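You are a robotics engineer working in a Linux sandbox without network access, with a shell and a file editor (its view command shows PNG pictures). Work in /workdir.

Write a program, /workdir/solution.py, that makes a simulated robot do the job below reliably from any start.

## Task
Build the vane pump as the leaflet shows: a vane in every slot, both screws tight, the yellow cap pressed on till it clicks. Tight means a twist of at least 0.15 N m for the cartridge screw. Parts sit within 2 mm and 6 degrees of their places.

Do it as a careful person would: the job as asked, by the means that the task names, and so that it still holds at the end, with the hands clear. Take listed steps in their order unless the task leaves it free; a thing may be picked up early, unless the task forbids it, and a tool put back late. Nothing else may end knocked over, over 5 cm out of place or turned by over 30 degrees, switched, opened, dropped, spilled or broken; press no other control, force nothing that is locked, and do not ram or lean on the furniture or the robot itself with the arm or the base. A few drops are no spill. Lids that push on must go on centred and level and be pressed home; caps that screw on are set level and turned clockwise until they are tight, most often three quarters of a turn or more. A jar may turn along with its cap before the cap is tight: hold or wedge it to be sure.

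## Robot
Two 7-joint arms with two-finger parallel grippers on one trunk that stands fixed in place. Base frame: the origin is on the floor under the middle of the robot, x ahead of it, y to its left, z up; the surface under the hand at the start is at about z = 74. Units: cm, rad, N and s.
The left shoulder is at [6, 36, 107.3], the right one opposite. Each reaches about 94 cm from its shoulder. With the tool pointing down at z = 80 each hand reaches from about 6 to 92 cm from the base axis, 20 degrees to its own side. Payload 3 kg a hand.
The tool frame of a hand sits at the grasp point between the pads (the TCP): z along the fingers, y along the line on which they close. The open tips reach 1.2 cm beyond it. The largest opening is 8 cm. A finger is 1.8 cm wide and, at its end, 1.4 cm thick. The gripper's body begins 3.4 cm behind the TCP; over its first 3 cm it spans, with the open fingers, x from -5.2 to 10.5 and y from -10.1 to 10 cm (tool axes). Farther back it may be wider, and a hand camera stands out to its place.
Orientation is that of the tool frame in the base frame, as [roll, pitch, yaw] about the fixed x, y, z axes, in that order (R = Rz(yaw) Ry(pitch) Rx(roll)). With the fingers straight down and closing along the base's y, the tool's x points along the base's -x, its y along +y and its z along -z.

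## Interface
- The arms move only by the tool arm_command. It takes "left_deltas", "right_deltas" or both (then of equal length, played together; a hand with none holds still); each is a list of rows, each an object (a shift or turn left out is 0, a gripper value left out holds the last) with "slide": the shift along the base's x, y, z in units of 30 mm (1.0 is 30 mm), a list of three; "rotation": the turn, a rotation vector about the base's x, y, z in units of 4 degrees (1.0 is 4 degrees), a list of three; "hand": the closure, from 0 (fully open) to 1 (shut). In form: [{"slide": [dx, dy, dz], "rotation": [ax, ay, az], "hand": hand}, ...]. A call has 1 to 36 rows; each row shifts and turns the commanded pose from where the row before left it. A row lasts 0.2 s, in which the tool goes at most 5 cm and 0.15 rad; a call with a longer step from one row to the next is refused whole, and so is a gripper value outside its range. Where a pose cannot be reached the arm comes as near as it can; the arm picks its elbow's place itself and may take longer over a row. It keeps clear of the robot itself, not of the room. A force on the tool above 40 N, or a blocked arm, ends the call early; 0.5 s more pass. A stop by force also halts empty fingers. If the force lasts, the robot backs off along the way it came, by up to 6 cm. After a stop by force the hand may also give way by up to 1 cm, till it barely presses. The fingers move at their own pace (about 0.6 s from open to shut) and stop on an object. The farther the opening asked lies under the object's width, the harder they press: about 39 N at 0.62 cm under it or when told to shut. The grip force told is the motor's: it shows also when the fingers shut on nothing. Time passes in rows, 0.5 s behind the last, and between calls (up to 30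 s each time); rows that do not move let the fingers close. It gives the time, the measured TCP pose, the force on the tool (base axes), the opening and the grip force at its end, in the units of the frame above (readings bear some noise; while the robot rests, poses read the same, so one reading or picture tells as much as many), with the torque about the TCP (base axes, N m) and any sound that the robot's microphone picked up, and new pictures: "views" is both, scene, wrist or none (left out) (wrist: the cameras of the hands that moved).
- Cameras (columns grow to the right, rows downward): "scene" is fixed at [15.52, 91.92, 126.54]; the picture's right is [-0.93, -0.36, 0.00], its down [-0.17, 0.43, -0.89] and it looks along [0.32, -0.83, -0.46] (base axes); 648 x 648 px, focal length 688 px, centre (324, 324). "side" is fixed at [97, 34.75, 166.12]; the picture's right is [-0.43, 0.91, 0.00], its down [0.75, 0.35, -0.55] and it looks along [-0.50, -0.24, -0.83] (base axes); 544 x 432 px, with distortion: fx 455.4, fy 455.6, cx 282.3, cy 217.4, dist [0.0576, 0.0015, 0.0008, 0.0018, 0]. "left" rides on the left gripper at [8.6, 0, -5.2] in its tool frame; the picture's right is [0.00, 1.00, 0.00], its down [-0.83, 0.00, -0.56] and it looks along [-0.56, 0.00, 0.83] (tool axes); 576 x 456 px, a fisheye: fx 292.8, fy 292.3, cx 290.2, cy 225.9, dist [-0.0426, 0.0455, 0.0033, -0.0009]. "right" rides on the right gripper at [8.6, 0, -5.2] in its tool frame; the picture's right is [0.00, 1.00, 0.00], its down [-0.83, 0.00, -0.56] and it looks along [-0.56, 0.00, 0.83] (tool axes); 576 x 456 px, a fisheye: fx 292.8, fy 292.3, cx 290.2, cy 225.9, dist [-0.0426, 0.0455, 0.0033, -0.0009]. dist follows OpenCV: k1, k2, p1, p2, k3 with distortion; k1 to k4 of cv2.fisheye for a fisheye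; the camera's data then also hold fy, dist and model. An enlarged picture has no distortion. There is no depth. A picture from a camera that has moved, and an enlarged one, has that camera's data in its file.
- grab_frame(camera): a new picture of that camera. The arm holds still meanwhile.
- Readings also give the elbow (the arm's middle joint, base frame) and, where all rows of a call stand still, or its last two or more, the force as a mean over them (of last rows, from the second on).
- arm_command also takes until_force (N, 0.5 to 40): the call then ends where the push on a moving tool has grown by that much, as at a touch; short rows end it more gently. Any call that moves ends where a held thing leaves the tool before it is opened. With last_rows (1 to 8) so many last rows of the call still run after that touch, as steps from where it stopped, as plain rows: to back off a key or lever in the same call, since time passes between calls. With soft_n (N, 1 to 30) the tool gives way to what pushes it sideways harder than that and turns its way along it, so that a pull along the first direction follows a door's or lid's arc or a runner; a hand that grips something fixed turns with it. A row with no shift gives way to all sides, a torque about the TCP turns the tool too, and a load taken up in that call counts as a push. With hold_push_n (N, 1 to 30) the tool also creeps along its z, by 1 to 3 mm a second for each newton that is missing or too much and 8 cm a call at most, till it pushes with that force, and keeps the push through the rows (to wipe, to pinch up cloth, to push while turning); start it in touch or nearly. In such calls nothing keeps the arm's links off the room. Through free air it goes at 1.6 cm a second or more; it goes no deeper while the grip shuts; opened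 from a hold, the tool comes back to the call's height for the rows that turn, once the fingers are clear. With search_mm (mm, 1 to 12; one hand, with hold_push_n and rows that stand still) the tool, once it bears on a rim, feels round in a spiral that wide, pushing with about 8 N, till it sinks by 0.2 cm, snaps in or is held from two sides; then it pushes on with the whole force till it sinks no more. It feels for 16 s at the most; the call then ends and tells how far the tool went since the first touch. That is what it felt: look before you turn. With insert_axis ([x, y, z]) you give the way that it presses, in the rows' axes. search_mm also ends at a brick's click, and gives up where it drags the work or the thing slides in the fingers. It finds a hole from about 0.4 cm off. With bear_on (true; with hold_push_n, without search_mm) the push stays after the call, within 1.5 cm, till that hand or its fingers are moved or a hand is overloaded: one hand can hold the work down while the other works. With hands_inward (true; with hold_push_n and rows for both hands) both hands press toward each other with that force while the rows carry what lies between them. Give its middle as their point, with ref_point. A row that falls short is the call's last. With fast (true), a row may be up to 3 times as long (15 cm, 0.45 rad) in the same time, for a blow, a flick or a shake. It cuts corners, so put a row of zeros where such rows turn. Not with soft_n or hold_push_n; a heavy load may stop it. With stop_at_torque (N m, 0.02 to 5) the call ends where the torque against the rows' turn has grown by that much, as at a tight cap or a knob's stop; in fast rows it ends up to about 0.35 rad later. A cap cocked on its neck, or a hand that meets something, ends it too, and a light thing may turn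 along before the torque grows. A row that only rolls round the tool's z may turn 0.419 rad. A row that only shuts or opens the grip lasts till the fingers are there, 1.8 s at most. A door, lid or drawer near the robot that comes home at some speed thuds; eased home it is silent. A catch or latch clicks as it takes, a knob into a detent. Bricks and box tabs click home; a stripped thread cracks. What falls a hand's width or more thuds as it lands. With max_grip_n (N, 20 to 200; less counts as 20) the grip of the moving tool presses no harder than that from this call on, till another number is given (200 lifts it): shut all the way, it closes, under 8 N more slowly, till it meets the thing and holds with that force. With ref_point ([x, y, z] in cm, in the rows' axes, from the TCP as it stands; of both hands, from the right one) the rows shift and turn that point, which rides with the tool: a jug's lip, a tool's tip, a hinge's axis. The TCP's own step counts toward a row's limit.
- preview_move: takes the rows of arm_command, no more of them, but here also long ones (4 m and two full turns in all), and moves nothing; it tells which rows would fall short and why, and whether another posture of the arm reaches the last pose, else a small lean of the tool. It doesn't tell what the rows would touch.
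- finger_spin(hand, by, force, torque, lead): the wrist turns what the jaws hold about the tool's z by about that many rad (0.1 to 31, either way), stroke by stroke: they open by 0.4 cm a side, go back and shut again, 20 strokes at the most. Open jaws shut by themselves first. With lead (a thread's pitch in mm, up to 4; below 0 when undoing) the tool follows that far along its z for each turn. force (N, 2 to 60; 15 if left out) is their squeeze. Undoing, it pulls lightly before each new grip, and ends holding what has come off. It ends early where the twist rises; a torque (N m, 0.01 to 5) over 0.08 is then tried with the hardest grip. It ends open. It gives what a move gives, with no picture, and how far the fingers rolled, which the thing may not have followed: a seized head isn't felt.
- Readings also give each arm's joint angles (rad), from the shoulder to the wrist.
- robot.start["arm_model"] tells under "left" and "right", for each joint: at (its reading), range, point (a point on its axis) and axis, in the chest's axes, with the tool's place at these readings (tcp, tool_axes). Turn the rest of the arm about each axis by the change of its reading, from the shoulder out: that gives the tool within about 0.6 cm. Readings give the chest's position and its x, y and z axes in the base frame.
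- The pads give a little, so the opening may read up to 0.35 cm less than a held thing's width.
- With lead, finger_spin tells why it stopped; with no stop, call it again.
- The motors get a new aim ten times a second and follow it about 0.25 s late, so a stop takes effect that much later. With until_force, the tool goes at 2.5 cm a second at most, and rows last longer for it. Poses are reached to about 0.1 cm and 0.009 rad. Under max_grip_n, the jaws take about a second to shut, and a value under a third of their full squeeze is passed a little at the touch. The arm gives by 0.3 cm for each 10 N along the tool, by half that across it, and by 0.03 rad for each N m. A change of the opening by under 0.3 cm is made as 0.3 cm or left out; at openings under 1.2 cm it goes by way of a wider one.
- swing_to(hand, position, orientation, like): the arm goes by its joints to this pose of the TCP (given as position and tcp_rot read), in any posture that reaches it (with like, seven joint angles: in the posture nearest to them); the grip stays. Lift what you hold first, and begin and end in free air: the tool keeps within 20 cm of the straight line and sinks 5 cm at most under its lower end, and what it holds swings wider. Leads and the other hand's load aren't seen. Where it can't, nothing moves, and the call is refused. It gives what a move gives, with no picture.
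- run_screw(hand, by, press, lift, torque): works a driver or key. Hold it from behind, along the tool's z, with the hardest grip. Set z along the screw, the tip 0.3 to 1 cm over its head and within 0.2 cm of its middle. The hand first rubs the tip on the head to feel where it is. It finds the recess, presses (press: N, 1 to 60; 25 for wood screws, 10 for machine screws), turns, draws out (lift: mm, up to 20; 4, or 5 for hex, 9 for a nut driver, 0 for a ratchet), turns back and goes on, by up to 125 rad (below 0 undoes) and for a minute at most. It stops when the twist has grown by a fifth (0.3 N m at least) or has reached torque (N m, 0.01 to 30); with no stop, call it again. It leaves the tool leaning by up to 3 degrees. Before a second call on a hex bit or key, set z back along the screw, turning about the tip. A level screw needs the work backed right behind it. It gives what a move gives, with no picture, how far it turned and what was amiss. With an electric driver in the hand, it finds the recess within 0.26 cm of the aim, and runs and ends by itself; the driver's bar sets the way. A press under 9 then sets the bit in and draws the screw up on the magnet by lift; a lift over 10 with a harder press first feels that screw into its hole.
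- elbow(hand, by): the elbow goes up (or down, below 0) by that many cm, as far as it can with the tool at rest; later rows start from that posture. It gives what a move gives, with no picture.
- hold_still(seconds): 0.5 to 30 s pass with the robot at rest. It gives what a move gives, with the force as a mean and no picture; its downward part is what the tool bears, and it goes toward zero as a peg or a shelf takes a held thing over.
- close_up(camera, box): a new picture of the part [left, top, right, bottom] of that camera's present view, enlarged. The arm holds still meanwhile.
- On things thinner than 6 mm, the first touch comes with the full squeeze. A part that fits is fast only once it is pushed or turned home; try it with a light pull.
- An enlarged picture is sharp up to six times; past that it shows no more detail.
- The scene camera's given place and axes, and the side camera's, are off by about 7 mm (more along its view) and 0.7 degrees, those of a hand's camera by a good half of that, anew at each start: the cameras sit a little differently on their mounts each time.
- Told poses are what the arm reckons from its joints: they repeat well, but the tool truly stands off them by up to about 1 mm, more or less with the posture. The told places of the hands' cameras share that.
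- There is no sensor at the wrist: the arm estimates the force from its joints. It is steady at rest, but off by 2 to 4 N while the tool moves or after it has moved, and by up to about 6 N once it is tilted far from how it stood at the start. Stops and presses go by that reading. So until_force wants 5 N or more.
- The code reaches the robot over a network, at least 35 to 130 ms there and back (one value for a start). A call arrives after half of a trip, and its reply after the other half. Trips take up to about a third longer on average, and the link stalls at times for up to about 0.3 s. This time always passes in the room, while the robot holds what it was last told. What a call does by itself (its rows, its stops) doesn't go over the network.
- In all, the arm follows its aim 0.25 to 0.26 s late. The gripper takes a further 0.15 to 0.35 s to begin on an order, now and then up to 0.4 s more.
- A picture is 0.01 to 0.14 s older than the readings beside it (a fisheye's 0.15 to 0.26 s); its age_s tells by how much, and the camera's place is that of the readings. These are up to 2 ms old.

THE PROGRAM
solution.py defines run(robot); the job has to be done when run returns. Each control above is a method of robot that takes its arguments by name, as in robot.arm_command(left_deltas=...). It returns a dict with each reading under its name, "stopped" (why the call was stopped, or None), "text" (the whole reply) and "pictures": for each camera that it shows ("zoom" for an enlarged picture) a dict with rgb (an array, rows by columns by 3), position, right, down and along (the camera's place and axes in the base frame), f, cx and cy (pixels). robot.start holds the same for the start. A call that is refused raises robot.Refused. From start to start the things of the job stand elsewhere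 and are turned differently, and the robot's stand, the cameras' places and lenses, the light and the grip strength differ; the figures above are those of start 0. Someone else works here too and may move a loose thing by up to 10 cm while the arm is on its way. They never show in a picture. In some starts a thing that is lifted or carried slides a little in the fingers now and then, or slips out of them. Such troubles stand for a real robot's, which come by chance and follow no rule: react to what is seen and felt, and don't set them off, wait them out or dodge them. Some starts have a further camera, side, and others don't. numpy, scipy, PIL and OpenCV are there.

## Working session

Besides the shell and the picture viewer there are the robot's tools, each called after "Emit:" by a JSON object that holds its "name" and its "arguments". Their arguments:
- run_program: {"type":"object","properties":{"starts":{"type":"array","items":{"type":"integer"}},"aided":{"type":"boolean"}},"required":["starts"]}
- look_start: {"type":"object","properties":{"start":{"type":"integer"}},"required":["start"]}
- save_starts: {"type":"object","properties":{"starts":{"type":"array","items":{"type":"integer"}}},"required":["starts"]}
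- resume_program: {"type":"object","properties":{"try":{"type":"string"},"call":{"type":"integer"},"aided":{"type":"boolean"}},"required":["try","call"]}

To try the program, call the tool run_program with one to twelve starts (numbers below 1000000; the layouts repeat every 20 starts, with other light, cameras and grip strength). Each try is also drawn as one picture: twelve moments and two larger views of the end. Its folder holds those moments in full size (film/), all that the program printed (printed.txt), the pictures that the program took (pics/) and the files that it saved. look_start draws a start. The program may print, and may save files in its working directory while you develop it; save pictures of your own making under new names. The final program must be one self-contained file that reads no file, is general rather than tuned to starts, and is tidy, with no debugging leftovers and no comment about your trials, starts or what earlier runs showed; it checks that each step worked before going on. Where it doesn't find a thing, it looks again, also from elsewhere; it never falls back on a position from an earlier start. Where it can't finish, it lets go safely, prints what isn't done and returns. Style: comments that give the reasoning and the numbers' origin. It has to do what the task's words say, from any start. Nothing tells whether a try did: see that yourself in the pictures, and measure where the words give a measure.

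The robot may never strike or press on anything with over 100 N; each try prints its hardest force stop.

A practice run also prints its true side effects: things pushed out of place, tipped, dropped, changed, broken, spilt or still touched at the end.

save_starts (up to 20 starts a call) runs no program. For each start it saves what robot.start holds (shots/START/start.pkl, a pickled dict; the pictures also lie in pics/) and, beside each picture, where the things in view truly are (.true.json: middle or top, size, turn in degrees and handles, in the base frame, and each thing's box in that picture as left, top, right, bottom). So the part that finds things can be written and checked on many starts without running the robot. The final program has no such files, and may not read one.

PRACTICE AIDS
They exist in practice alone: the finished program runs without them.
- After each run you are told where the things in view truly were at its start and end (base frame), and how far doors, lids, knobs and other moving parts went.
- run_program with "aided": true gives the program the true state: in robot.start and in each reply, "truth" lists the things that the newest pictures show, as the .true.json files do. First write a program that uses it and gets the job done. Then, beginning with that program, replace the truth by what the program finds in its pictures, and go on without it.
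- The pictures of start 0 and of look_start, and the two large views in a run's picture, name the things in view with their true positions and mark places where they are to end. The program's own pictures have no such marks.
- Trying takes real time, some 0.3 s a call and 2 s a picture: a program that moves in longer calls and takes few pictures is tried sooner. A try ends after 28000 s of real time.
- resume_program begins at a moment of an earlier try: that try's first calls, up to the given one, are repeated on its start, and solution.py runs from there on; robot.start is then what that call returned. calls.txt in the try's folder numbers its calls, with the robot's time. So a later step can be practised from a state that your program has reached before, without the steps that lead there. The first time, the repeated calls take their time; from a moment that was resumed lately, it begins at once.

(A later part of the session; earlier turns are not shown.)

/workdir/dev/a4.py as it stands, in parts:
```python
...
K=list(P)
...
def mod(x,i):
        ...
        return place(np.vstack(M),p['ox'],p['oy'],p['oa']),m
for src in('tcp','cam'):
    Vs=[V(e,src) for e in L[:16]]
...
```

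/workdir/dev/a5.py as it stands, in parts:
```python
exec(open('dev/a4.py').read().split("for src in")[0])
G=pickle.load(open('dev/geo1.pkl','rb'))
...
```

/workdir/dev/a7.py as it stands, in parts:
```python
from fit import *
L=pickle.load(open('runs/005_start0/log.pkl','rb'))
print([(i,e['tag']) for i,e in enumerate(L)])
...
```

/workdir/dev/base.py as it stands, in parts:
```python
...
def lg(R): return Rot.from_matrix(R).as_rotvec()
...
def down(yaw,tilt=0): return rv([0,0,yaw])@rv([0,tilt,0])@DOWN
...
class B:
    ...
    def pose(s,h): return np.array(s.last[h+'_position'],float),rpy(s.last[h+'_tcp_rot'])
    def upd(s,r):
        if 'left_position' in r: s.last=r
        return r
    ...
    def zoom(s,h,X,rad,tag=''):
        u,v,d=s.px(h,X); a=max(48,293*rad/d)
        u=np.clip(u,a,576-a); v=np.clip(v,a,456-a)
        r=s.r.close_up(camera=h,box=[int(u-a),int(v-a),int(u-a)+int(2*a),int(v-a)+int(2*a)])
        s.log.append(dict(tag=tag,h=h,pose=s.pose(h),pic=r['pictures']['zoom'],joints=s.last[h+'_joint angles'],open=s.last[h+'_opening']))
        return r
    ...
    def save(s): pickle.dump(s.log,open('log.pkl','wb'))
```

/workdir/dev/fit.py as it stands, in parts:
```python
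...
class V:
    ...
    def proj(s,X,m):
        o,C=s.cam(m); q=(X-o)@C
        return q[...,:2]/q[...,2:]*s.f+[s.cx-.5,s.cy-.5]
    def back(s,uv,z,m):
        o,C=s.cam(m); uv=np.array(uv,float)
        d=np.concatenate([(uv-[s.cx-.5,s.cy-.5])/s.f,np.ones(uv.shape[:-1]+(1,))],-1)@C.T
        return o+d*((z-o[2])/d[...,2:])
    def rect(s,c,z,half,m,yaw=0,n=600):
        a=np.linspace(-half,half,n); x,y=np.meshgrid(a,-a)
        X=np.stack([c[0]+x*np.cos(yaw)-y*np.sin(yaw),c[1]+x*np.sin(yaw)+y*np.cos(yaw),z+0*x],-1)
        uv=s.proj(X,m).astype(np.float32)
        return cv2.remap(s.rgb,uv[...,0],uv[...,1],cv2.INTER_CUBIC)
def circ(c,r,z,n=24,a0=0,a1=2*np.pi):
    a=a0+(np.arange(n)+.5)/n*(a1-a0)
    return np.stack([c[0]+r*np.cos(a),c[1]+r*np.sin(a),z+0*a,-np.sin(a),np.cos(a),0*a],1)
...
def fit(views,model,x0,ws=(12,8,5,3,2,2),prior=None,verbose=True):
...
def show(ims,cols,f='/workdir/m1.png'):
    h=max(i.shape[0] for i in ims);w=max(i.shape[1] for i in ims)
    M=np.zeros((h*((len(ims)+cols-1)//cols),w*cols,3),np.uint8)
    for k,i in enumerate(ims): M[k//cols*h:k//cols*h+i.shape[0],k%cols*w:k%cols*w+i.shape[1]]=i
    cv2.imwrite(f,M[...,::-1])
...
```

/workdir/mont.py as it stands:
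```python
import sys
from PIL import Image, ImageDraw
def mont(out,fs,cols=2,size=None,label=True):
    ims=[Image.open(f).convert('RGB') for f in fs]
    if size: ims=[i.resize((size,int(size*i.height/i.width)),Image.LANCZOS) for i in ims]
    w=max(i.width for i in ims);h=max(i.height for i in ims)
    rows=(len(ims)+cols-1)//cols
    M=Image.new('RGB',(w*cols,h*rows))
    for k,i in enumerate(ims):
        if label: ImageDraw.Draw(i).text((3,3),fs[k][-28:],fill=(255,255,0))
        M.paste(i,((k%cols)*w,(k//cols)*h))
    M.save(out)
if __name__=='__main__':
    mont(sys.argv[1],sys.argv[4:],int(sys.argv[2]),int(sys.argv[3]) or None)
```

View /workdir/m1.png

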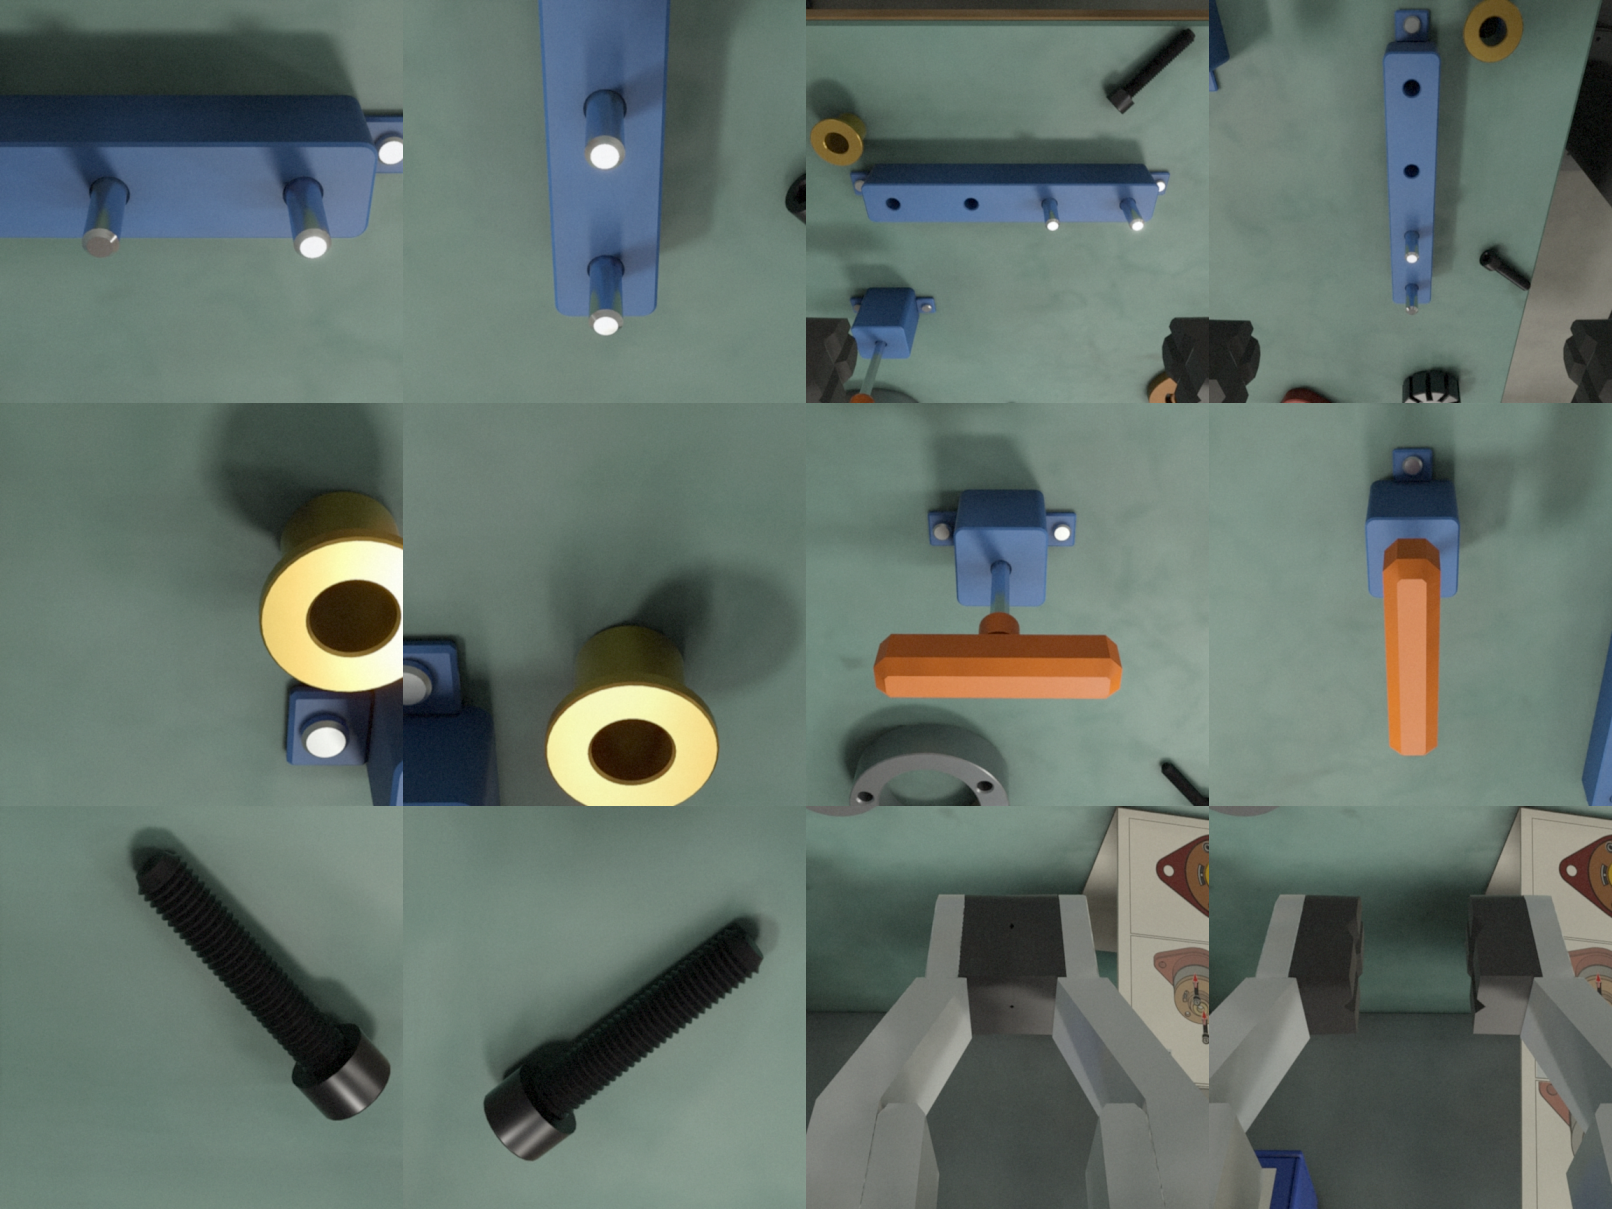

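View /workdir/m2.png

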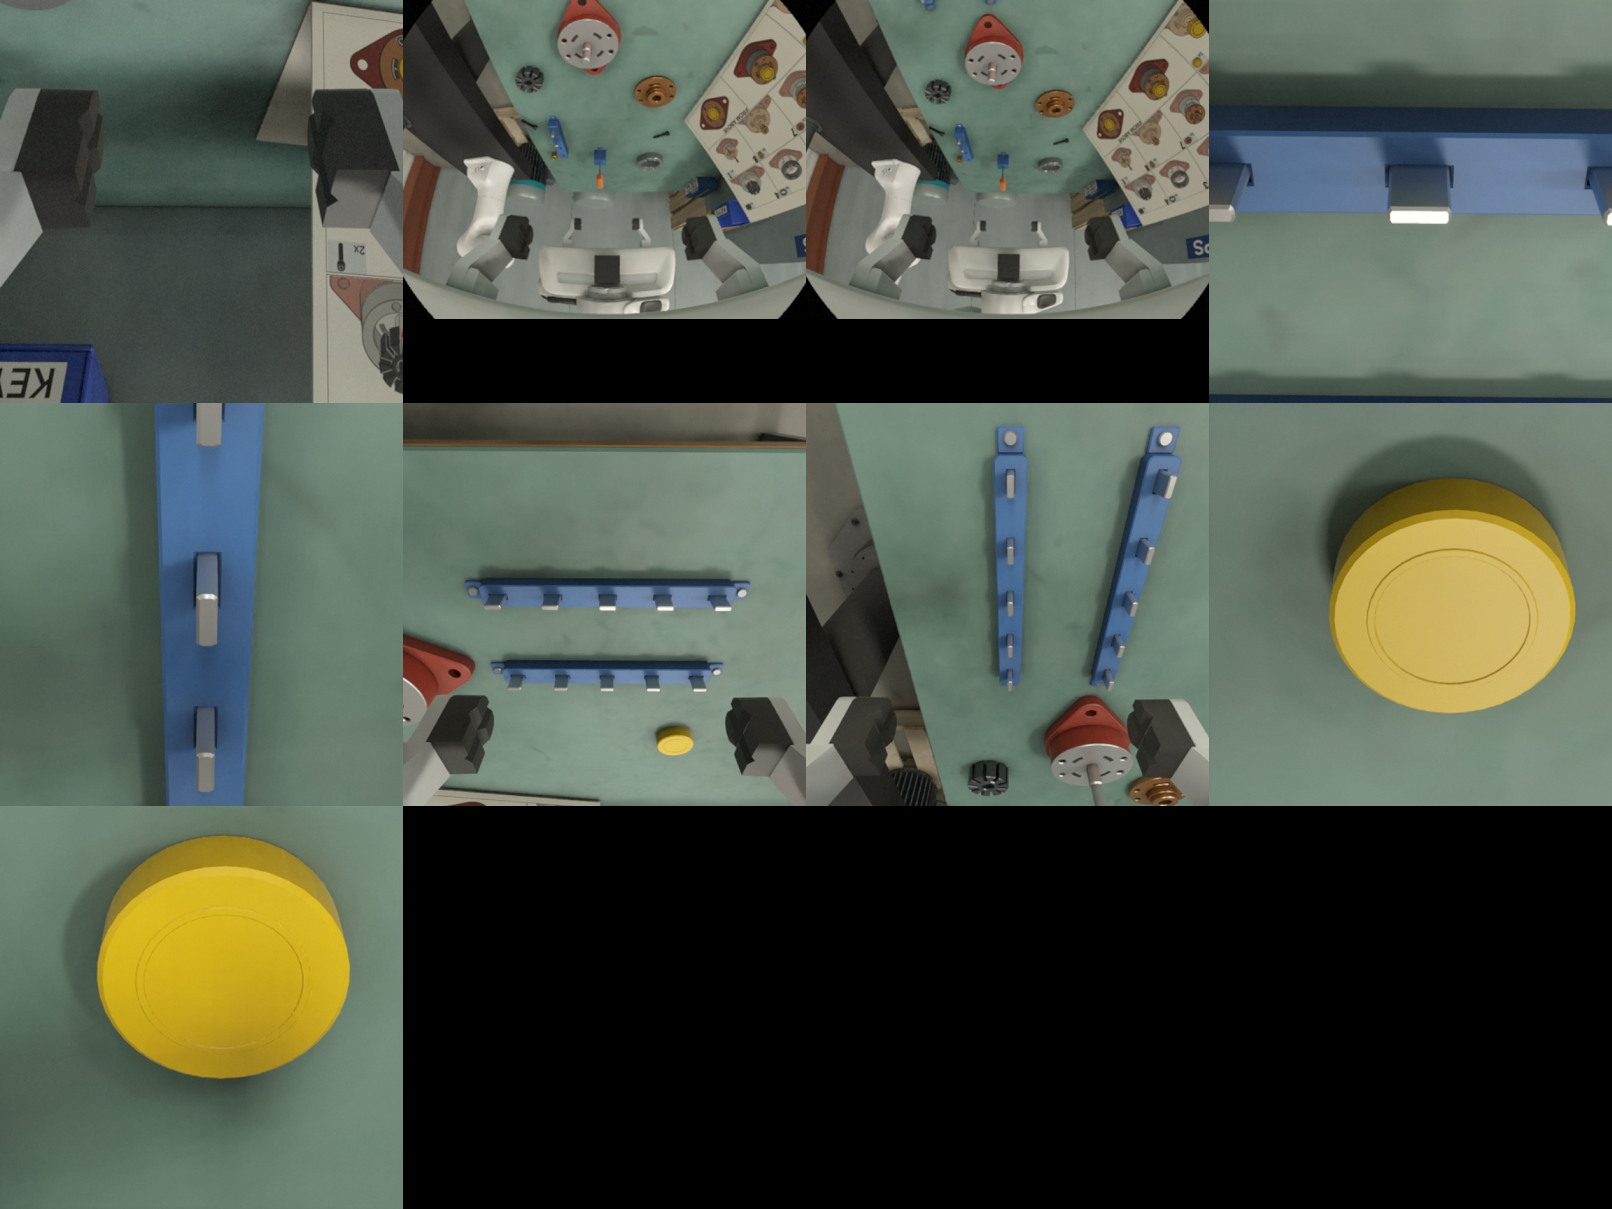

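```bash
cd /workdir; cat > dev/a8.py <<'E'
exec(open('dev/a4.py').read().split("for src in")[0])
L=pickle.load(open('runs/005_start0/log.pkl','rb'))
G=dict(P); G.update(mx=-.55,my=0,mz=.4,rx=0,ry=0.002,rz=0.002,bx=47.11,by=15.41,ba=1.667,bz=77.62,bR=4.445,b1=.466,b2=.408,sr=.445,pi=2.106,po=2.589,pa=16.8)
for src in('tcp','cam'):
    Vs=[V(e,src) for e in L[:9]]
    x0=np.array([G[k] for k in K]); pr=np.array([.5 if k not in('st',) else .3 for k in K]); pr[K.index('ha')]=2; pr[K.index('pa')]=2
    if src=='cam': x0[6]+=.14; x0[2]+=.06; x0[7]-=.05
    x=fit(Vs,mod,x0,ws=(8,8,6,5,4,3,2),prior=pr)
    print(src,{k:round(float(v),4) for k,v in list(zip(K,x))[:20]})
    G=dict(zip(K,x))
    for i,v in enumerate(Vs):
        M,m=mod(x,i)
        d=fit([v],lambda d,i:(M+[*d,0,0,0],m),[0,0,0],ws=(5,3,2),verbose=False)
        print(d.round(3),end='; ')
    print()
E
time python3 dev/a8.py
```

```text
median 0.318282386644128 n 1579 of 1810 inl 0.7530082330588981
tcp {'mx': -0.4068, 'my': 0.0798, 'mz': -3.4174, 'rx': 0.0048, 'ry': 0.0011, 'rz': 0.0037, 'bx': 47.1231, 'by': 15.3849, 'ba': 1.6653, 'bz': 81.3022, 'bR': 4.465, 'hr': 3.5978, 'ha': 66.0043, 'b1': 0.4833, 'b2': 0.4206, 'st': 85.4956, 'sr': 0.4437, 'pi': 2.1156, 'po': 2.6041, 'pa': 16.8322}
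[-0.011 -0.013 -0.   ]; [-0.001 -0.002  0.012]; [-0.06   0.053  0.041]; [-0.061  0.047  0.024]; [ 0.013  0.003 -0.033]; [ 0.005  0.001 -0.002]; [ 0.01  -0.022  0.027]; [ 0.006 -0.     0.032]; [-0.003  0.002  0.006]; 
median 0.38978592576883886 n 1633 of 1810 inl 0.7311696264543784
cam {'mx': -0.4802, 'my': 0.0418, 'mz': -2.203, 'rx': 0.0, 'ry': 0.0014, 'rz': 0.0069, 'bx': 47.2816, 'by': 15.351, 'ba': 1.6602, 'bz': 80.1885, 'bR': 4.4481, 'hr': 3.5854, 'ha': 66.0354, 'b1': 0.4789, 'b2': 0.418, 'st': 84.3693, 'sr': 0.4401, 'pi': 2.1069, 'po': 2.5936, 'pa': 16.8365}
[-0.01  -0.008  0.036]; [ 0.01  -0.004  0.008]; [-0.062  0.017  0.003]; [-0.031  0.015  0.053]; [ 0.012 -0.005 -0.03 ]; [-0.006  0.011 -0.011]; [ 0.034 -0.008  0.023]; [-0.016 -0.008  0.007]; [-0.001  0.    -0.004]; 
real	0m20.758s
user	0m29.278s
sys	0m0.152s
```

```bash
cd /workdir; cat > dev/a9.py <<'E'
from fit import *
L=pickle.load(open('runs/005_start0/log.pkl','rb'))
m=np.array([-.407,.08,.285,.0048,.0011,.0037])
Vs=[V(e,'tcp') for e in L]
def tri(obs,m=m):
    def res(X): return np.concatenate([Vs[i].proj(X,m)-np.array(uv)/.7 for i,uv in obs])
    s=least_squares(res,[45,0,75]); return s.x,np.abs(s.fun).max().round(1)
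print('pin',tri([(9,(313,245)),(10,(605-403,325))]),tri([(9,(100,242)),(10,(605-403,155))]))
print('rackholes',tri([(11,(893-806,203)),(12,(1411-1209,87))]),tri([(11,(971-806,203)),(12,(1411-1209,170))]))
print('rivet',tri([(11,(860-806,186)),(12,(1412-1209,24))]))
print('rack corner',tri([(9,(372,147)),(10,(555-403,314))]),tri([(9,(366,236)),(10,(657-403,314))]))
X,_=tri([(13,(353,617-403)),(14,(632-403,750-403))]);print('bush',X,_)
def fc(ids,X,rs,m=m):
    x=fit([Vs[i] for i in ids],lambda x,i:(np.vstack([circ(x[:2],r,x[2],40) for r in x[3:]]),m),[*X,*rs],ws=(12,8,5,3,2)); print(x); return x
print(np.linalg.norm(Vs[14].back(np.array([[548-403,750-403],[717-403,750-403],[590-403,750-403],[675-403,750-403]])/.7,X[2],m)-X,axis=1))
x=fc([13,14],X,[1.25,.63])
print('key top corners',tri([(15,(889-806,677-403)),(16,(1398-1209,579-403))]),tri([(15,(1109-806,696-403)),(16,(1426-1209,754-403))]))
print('holder',tri([(15,(1000-806,566-403)),(16,(1412-1209,556-403))]),tri([(15,(958-806,530-403)),(16,(1370-1209,521-403))]))
ims=[Vs[14].rect(X,X[2],2,m,0,400),Vs[17].rect((64.8,-14),74.45,3,m,0,600),Vs[18].rect((64.8,-14),74.45,3,m,0,600),Vs[9].rect((37,-8.4),78.4,1,m,0,400),Vs[11].rect((37,-15),76.2,10,m,0,600),Vs[15].rect((48,-23),85,5,m,0,600)]
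ims=[(255*(i/255.)**.55).astype(np.uint8) for i in ims]
for i in ims:
    for k in range(0,len(i),100): i[k,::4]=(0,255,0); i[::4,k]=(0,255,0)
show(ims,3)
E
python3 dev/a9.py
```

```text
pin (array([37.0264, -8.3087, 78.3254]), np.float64(0.2)) (array([ 36.9925, -12.7405,  78.2947]), np.float64(0.6))
rackholes (array([ 37.0131, -21.5843,  76.3121]), np.float64(0.4)) (array([ 37.0208, -17.1575,  76.3044]), np.float64(0.2))
rivet (array([ 36.9647, -24.0225,  74.5667]), np.float64(0.5))
rack corner (array([37.9302, -5.7312, 73.951 ]), np.float64(38.8)) (array([36.3009, -7.6267, 78.1508]), np.float64(39.1))
bush [ 33.4717 -23.9163  75.985 ] 1.2
[1.2687 1.2659 0.639  0.6361]
median 0.4145603566582098 n 119 of 160 inl 0.6218487394957983
[ 33.4854 -23.8752  75.9556   1.3084   0.6106]
key top corners (array([ 48.2913, -27.2127,  84.1433]), np.float64(6.8)) (array([ 47.7682, -20.74  ,  85.0543]), np.float64(9.8))
holder (array([ 48.0716, -23.9814,  77.3554]), np.float64(0.2)) (array([ 49.0595, -25.0442,  74.4668]), np.float64(31.7))
```

View /workdir/m1.png

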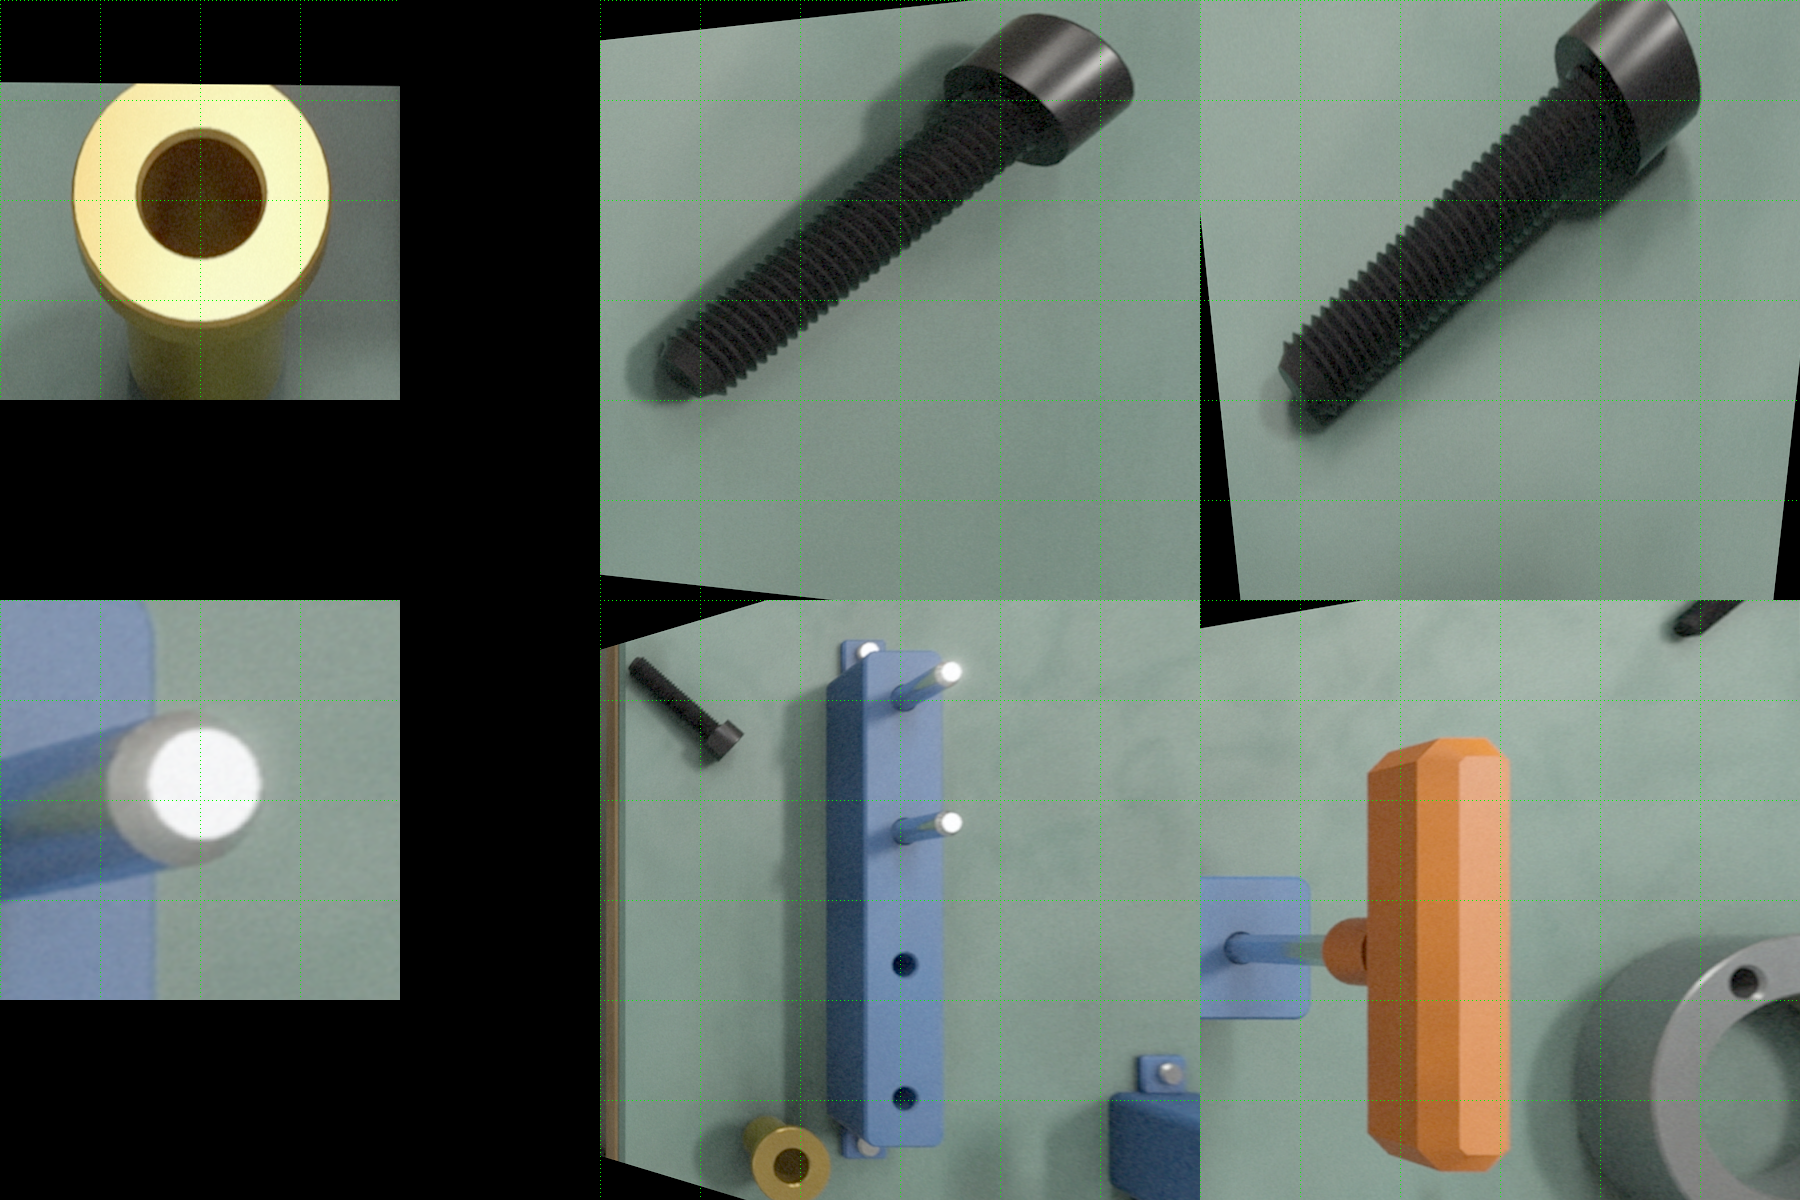

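```bash
cd /workdir
cat > dev/base2.py <<'E'
class C(B):
    def __init__(s,robot):
        B.__init__(s,robot); s.cmd={h:s.pose(h) for h in('left','right')}
    def st(s,h,tag=''):
        p,R=s.pose(h); c,Rc=s.cmd[h]; l=s.last
        print(f"{tag} t={l['time_s']} p={p} e={np.round(p-c,2)} r={np.round(lg(R@Rc.T),3)} F={l[h+'_ft_force']} T={l[h+'_ft_torque']} o={l[h+'_opening']} g={l[h+'_gripper_force']} stop={l['stopped']}")
        ex=[x for x in l['text'].split('\n') if not x.startswith(('left','right','chest','time_s'))]
        if ex: print('    >>',ex)
    def go(s,h,p=None,R=None,hand=None,step=4.0,rest=0,tag='',rstep=.14,q=False,**kw):
        p0,R0=s.cmd[h]
        if R is None: R=R0
        p=p0 if p is None else np.array(p,float)
        d=p-p0; w=lg(R@R0.T)
        n=max(1,int(np.ceil(max(np.linalg.norm(d)/step,np.linalg.norm(w)/rstep))))
        rows=[dict(slide=list(d/n/3),rotation=list(np.degrees(w)/n/4)) for i in range(n)]+[dict() for i in range(rest)]
        if hand is not None: rows[0]['hand']=hand
        for i in range(0,len(rows),36):
            r=s.upd(s.r.arm_command(**{h+'_deltas':rows[i:i+36]},**kw))
            if r['stopped']: break
        s.cmd[h]=(p,R)
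        if not q or r['stopped']: s.st(h,tag)
        if r['stopped'] or np.linalg.norm(s.pose(h)[0]-p)>.5 or 'hold_push_n' in kw: s.cmd[h]=s.pose(h)
        return r
    def by(s,h,d,**kw): return s.go(h,s.cmd[h][0]+d,**kw)
    def grip(s,h,w,**kw): return s.go(h,hand=1-w/8,tag='grip',**kw)
    def scene(s,X,rad=5,cam='scene'):
        c=s.sc if hasattr(s,'sc') else dict(position=np.array([15.52, 91.92, 126.54]),right=np.array([-0.9321, -0.3621, 0.0]),down=np.array([-0.1656, 0.4263, -0.8893]),along=np.array([0.322, -0.829, -0.4573]),f=688.4)
        d=np.array(X)-c['position']; z=d@c['along']; u=324+c['f']*(d@c['right'])/z; v=324+c['f']*(d@c['down'])/z; a=max(50,c['f']*rad/z)
        s.r.close_up(camera='scene',box=[int(u-a),int(v-a),int(u+a),int(v+a)])
    def wrist(s,h,d=(0,0,-1.5),rad=3,tag=''): s.zoom(h,s.pose(h)[0]+d,rad,tag)
BX=np.array([47.12,15.39]); BA=1.6653+0.002
def bp(r,a,z): return np.array([BX[0]+r*np.cos(BA+np.radians(a)),BX[1]+r*np.sin(BA+np.radians(a)),z])
E
cat > dev/e3.py <<'E'
def run(robot):
    b=C(robot); h='right'
    b.go('left',[35,55,112])
    for y,a in((-8.35,66),(-12.77,246)):
        b.go(h,[37.02,y,86],down(0),hand=1-2.5/8,q=1)
        b.go(h,[37.02,y,78.1],step=2); b.grip(h,0); b.wrist(h,tag='pin in rack')
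        b.by(h,[0,0,4],step=1); b.by(h,[0,0,5],q=1); b.wrist(h,tag='pin held')
        b.go(h,bp(3.6,a,87),q=1); b.go(h,bp(3.6,a,81.6),step=2); b.wrist(h,(0,0,-2.5),tag='above'); b.scene(bp(0,0,79))
        b.go(h,bp(3.6,a,79.4),step=.3,until_force=8,tag='insert'); b.wrist(h,(0,0,-2.5),tag='in')
        b.upd(robot.hold_still(seconds=.5)); b.st(h)
        b.grip(h,2); b.by(h,[0,0,8]); b.scene(bp(0,0,79))
    b.zoom(h,bp(0,0,78),6,'pins')
    b.save()
E
cat dev/base.py dev/base2.py dev/e3.py > solution.py
cat > last.sh <<'E'
#!/bin/bash
# last.sh COLS SIZE [from] [count]: print log of newest run and make montage of its pictures
R=$(ls -d runs/* | tail -1); echo $R; cut -c1-330 $R/printed.txt | tail -${TAILN:-70}
python3 mont.py m1.png $1 $2 $(ls $R/pics/*.png | grep -v /000_ | tail -n +${3:-1} | head -${4:-16})
E
chmod +x last.sh
```

```text
(no output)
```

Emit:
{"name": "run_program", "arguments": {"starts": [0]}}

```text
start 0: the program ran to its end; ended at 37 s after 36 calls; force stops 0; side effects: none; picture: runs/006_start0/film.png
truly, at the start (base frame, cm): vane pump body middle [47.1, 15.4, 77.9], turned 96.0 degrees; locating pin middle [37.0, -8.4, 76.5], turned -90.0 degrees; locating pin middle [37.0, -12.8, 76.5], turned -90.0 degrees; cam ring middle [64.2, -28.0, 75.1], turned -172.0 degrees; slotted rotor middle [35.2, 7.3, 75.1], turned -154.0 degrees; vane middle [38.0, 27.6, 75.6], turned -90.0 degrees; vane middle [38.0, 31.8, 75.6], turned -90.0 degrees; vane middle [38.0, 36.0, 75.6], turned -90.0 degrees; vane middle [38.0, 40.2, 75.6], turned -90.0 degrees; vane middle [38.0, 44.4, 75.6], turned -90.0 degrees; vane middle [47.0, 27.6, 75.6], turned -90.0 degrees; vane middle [47.0, 31.8, 75.6], turned -90.0 degrees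; vane middle [47.0, 36.0, 75.6], turned -90.0 degrees; vane middle [47.0, 40.2, 75.6], turned -90.0 degrees; vane middle [47.0, 44.4, 75.6], turned -90.0 degrees; pressure plate middle [59.9, 2.6, 75.1], turned -74.0 degrees
truly, at the end (base frame, cm): vane pump body middle [47.1, 15.4, 77.9], turned 96.0 degrees; locating pin middle [43.7, 16.5, 78.4], turned -90.0 degrees; locating pin middle [50.5, 14.2, 78.4], turned -90.0 degrees; cam ring middle [64.2, -28.0, 75.1], turned -172.0 degrees; slotted rotor middle [35.2, 7.3, 75.1], turned -154.0 degrees; vane middle [38.0, 27.6, 75.6], turned -90.0 degrees; vane middle [38.0, 31.8, 75.6], turned -90.0 degrees; vane middle [38.0, 36.0, 75.6], turned -90.0 degrees; vane middle [38.0, 40.2, 75.6], turned -90.0 degrees; vane middle [38.0, 44.4, 75.6], turned -90.0 degrees; vane middle [47.0, 27.6, 75.6], turned -90.0 degrees; vane middle [47.0, 31.8, 75.6], turned -90.0 degrees; vane middle [47.0, 36.0, 75.6], turned -90.0 degrees; vane middle [47.0, 40.2, 75.6], turned -90.0 degrees; vane middle [47.0, 44.4, 75.6], turned -90.0 degrees; pressure plate middle [59.9, 2.6, 75.1], turned -74.0 degrees
1.0] T=[0.22, -0.16, -0.21] o=0.68 g=39.1 stop=None
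 t=12.9 p=[43.74 16.48 81.64] e=[ 0.03 -0.05  0.04] r=[ 0.002 -0.002  0.002] F=[-0.6, -1.9, 0.6] T=[0.25, -0.16, -0.11] o=0.68 g=39.3 stop=None
insert t=15.7 p=[43.76 16.54 80.  ] e=[0.05 0.01 0.6 ] r=[0.002 0.    0.002] F=[-0.3, -2.0, -0.7] T=[0.21, -0.13, -0.07] o=0.68 g=38.9 stop=stopped in row 8 (right hand): the force on the tool changed by as much as was asked; the commanded pose now lies on the row's line, as far along as the tool got
    >> ["stopped in row 8 (right hand): the force on the tool changed by as much as was asked; the commanded pose now lies on the row's line, as far along as the tool got"]
 t=16.9 p=[43.76 16.53 80.  ] e=[ 0.   -0.01  0.  ] r=[0. 0. 0.] F=[-0.4, -2.3, -1.1] T=[0.2, -0.12, -0.08] o=0.68 g=38.8 stop=None
grip t=18.2 p=[43.76 16.53 80.  ] e=[ 0.   -0.01  0.  ] r=[0. 0. 0.] F=[-0.4, -2.1, -1.2] T=[0.19, -0.12, -0.08] o=1.96 g=0.0 stop=None
 t=19.2 p=[43.72 16.49 87.99] e=[-0.04 -0.05 -0.01] r=[ 0.    -0.002  0.   ] F=[0.5, -3.4, -0.8] T=[0.39, -0.02, -0.12] o=1.96 g=0.1 stop=None
 t=23.1 p=[ 36.96 -12.78  78.11] e=[-0.06 -0.01  0.01] r=[0.002 0.    0.002] F=[1.6, -1.0, 1.4] T=[0.12, 0.08, -0.12] o=2.48 g=0.2 stop=None
grip t=24.3 p=[ 37.04 -12.8   78.05] e=[ 0.02 -0.03 -0.05] r=[0.002 0.    0.002] F=[2.3, -0.5, 1.8] T=[0.1, 0.15, -0.12] o=0.68 g=38.9 stop=None
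 t=25.9 p=[ 36.98 -12.85  82.09] e=[-0.04 -0.08 -0.01] r=[0.002 0.    0.002] F=[-0.8, -3.5, 2.0] T=[0.41, -0.1, -0.13] o=0.68 g=39.0 stop=None
 t=30.6 p=[50.52 14.28 81.59] e=[-0.01  0.03 -0.01] r=[0.002 0.    0.002] F=[-0.5, -2.4, 0.2] T=[0.22, -0.14, -0.05] o=0.68 g=39.2 stop=None
insert t=33.2 p=[50.57 14.3  80.04] e=[0.04 0.05 0.64] r=[0.002 0.    0.002] F=[1.2, -2.5, 0.5] T=[0.22, 0.09, -0.17] o=0.68 g=38.7 stop=stopped in row 8 (right hand): the force on the tool changed by as much as was asked; the commanded pose now lies on the row's line, as far along as the tool got
    >> ["stopped in row 8 (right hand): the force on the tool changed by as much as was asked; the commanded pose now lies on the row's line, as far along as the tool got"]
 t=34.5 p=[50.57 14.3  80.04] e=[0. 0. 0.] r=[0. 0. 0.] F=[1.2, -2.6, 0.7] T=[0.22, 0.11, -0.16] o=0.68 g=39.3 stop=None
grip t=35.7 p=[50.57 14.3  80.04] e=[0. 0. 0.] r=[0. 0. 0.] F=[1.2, -2.6, 0.5] T=[0.23, 0.1, -0.15] o=1.96 g=0.0 stop=None
 t=36.8 p=[50.5  14.23 87.96] e=[-0.07 -0.07 -0.08] r=[0. 0. 0.] F=[-0.1, -1.0, -0.6] T=[0.14, -0.08, -0.13] o=1.96 g=0.0 stop=None
```

```bash
cd /workdir; ./last.sh 5 360
```

```text
runs/006_start0
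 t=2.0 p=[ 34.94  54.99 112.02] e=[-0.06 -0.01  0.02] r=[-0.001 -0.002 -0.   ] F=[2.2, 0.1, 0.1] T=[-0.08, 0.38, -0.07] o=8.0 g=0.1 stop=None
 t=5.3 p=[37.06 -8.3  78.05] e=[ 0.04  0.05 -0.05] r=[0.002 0.    0.002] F=[0.7, -2.6, 1.8] T=[0.29, -0.06, 0.02] o=2.48 g=0.1 stop=None
grip t=6.7 p=[37.05 -8.33 78.06] e=[ 0.03  0.02 -0.04] r=[0.002 0.    0.002] F=[0.8, -3.1, 1.8] T=[0.29, -0.06, 0.03] o=0.68 g=39.1 stop=None
 t=8.3 p=[37.02 -8.39 82.08] e=[ 0.   -0.04 -0.02] r=[0.002 0.    0.002] F=[-0.7, -1.9, 1.0] T=[0.22, -0.16, -0.21] o=0.68 g=39.1 stop=None
 t=12.9 p=[43.74 16.48 81.64] e=[ 0.03 -0.05  0.04] r=[ 0.002 -0.002  0.002] F=[-0.6, -1.9, 0.6] T=[0.25, -0.16, -0.11] o=0.68 g=39.3 stop=None
insert t=15.7 p=[43.76 16.54 80.  ] e=[0.05 0.01 0.6 ] r=[0.002 0.    0.002] F=[-0.3, -2.0, -0.7] T=[0.21, -0.13, -0.07] o=0.68 g=38.9 stop=stopped in row 8 (right hand): the force on the tool changed by as much as was asked; the commanded pose now lies on the row's line, as far along as the tool got
    >> ["stopped in row 8 (right hand): the force on the tool changed by as much as was asked; the commanded pose now lies on the row's line, as far along as the tool got"]
 t=16.9 p=[43.76 16.53 80.  ] e=[ 0.   -0.01  0.  ] r=[0. 0. 0.] F=[-0.4, -2.3, -1.1] T=[0.2, -0.12, -0.08] o=0.68 g=38.8 stop=None
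grip t=18.2 p=[43.76 16.53 80.  ] e=[ 0.   -0.01  0.  ] r=[0. 0. 0.] F=[-0.4, -2.1, -1.2] T=[0.19, -0.12, -0.08] o=1.96 g=0.0 stop=None
 t=19.2 p=[43.72 16.49 87.99] e=[-0.04 -0.05 -0.01] r=[ 0.    -0.002  0.   ] F=[0.5, -3.4, -0.8] T=[0.39, -0.02, -0.12] o=1.96 g=0.1 stop=None
 t=23.1 p=[ 36.96 -12.78  78.11] e=[-0.06 -0.01  0.01] r=[0.002 0.    0.002] F=[1.6, -1.0, 1.4] T=[0.12, 0.08, -0.12] o=2.48 g=0.2 stop=None
grip t=24.3 p=[ 37.04 -12.8   78.05] e=[ 0.02 -0.03 -0.05] r=[0.002 0.    0.002] F=[2.3, -0.5, 1.8] T=[0.1, 0.15, -0.12] o=0.68 g=38.9 stop=None
 t=25.9 p=[ 36.98 -12.85  82.09] e=[-0.04 -0.08 -0.01] r=[0.002 0.    0.002] F=[-0.8, -3.5, 2.0] T=[0.41, -0.1, -0.13] o=0.68 g=39.0 stop=None
 t=30.6 p=[50.52 14.28 81.59] e=[-0.01  0.03 -0.01] r=[0.002 0.    0.002] F=[-0.5, -2.4, 0.2] T=[0.22, -0.14, -0.05] o=0.68 g=39.2 stop=None
insert t=33.2 p=[50.57 14.3  80.04] e=[0.04 0.05 0.64] r=[0.002 0.    0.002] F=[1.2, -2.5, 0.5] T=[0.22, 0.09, -0.17] o=0.68 g=38.7 stop=stopped in row 8 (right hand): the force on the tool changed by as much as was asked; the commanded pose now lies on the row's line, as far along as the tool got
    >> ["stopped in row 8 (right hand): the force on the tool changed by as much as was asked; the commanded pose now lies on the row's line, as far along as the tool got"]
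 t=34.5 p=[50.57 14.3  80.04] e=[0. 0. 0.] r=[0. 0. 0.] F=[1.2, -2.6, 0.7] T=[0.22, 0.11, -0.16] o=0.68 g=39.3 stop=None
grip t=35.7 p=[50.57 14.3  80.04] e=[0. 0. 0.] r=[0. 0. 0.] F=[1.2, -2.6, 0.5] T=[0.23, 0.1, -0.15] o=1.96 g=0.0 stop=None
 t=36.8 p=[50.5  14.23 87.96] e=[-0.07 -0.07 -0.08] r=[0. 0. 0.] F=[-0.1, -1.0, -0.6] T=[0.14, -0.08, -0.13] o=1.96 g=0.0 stop=None
```

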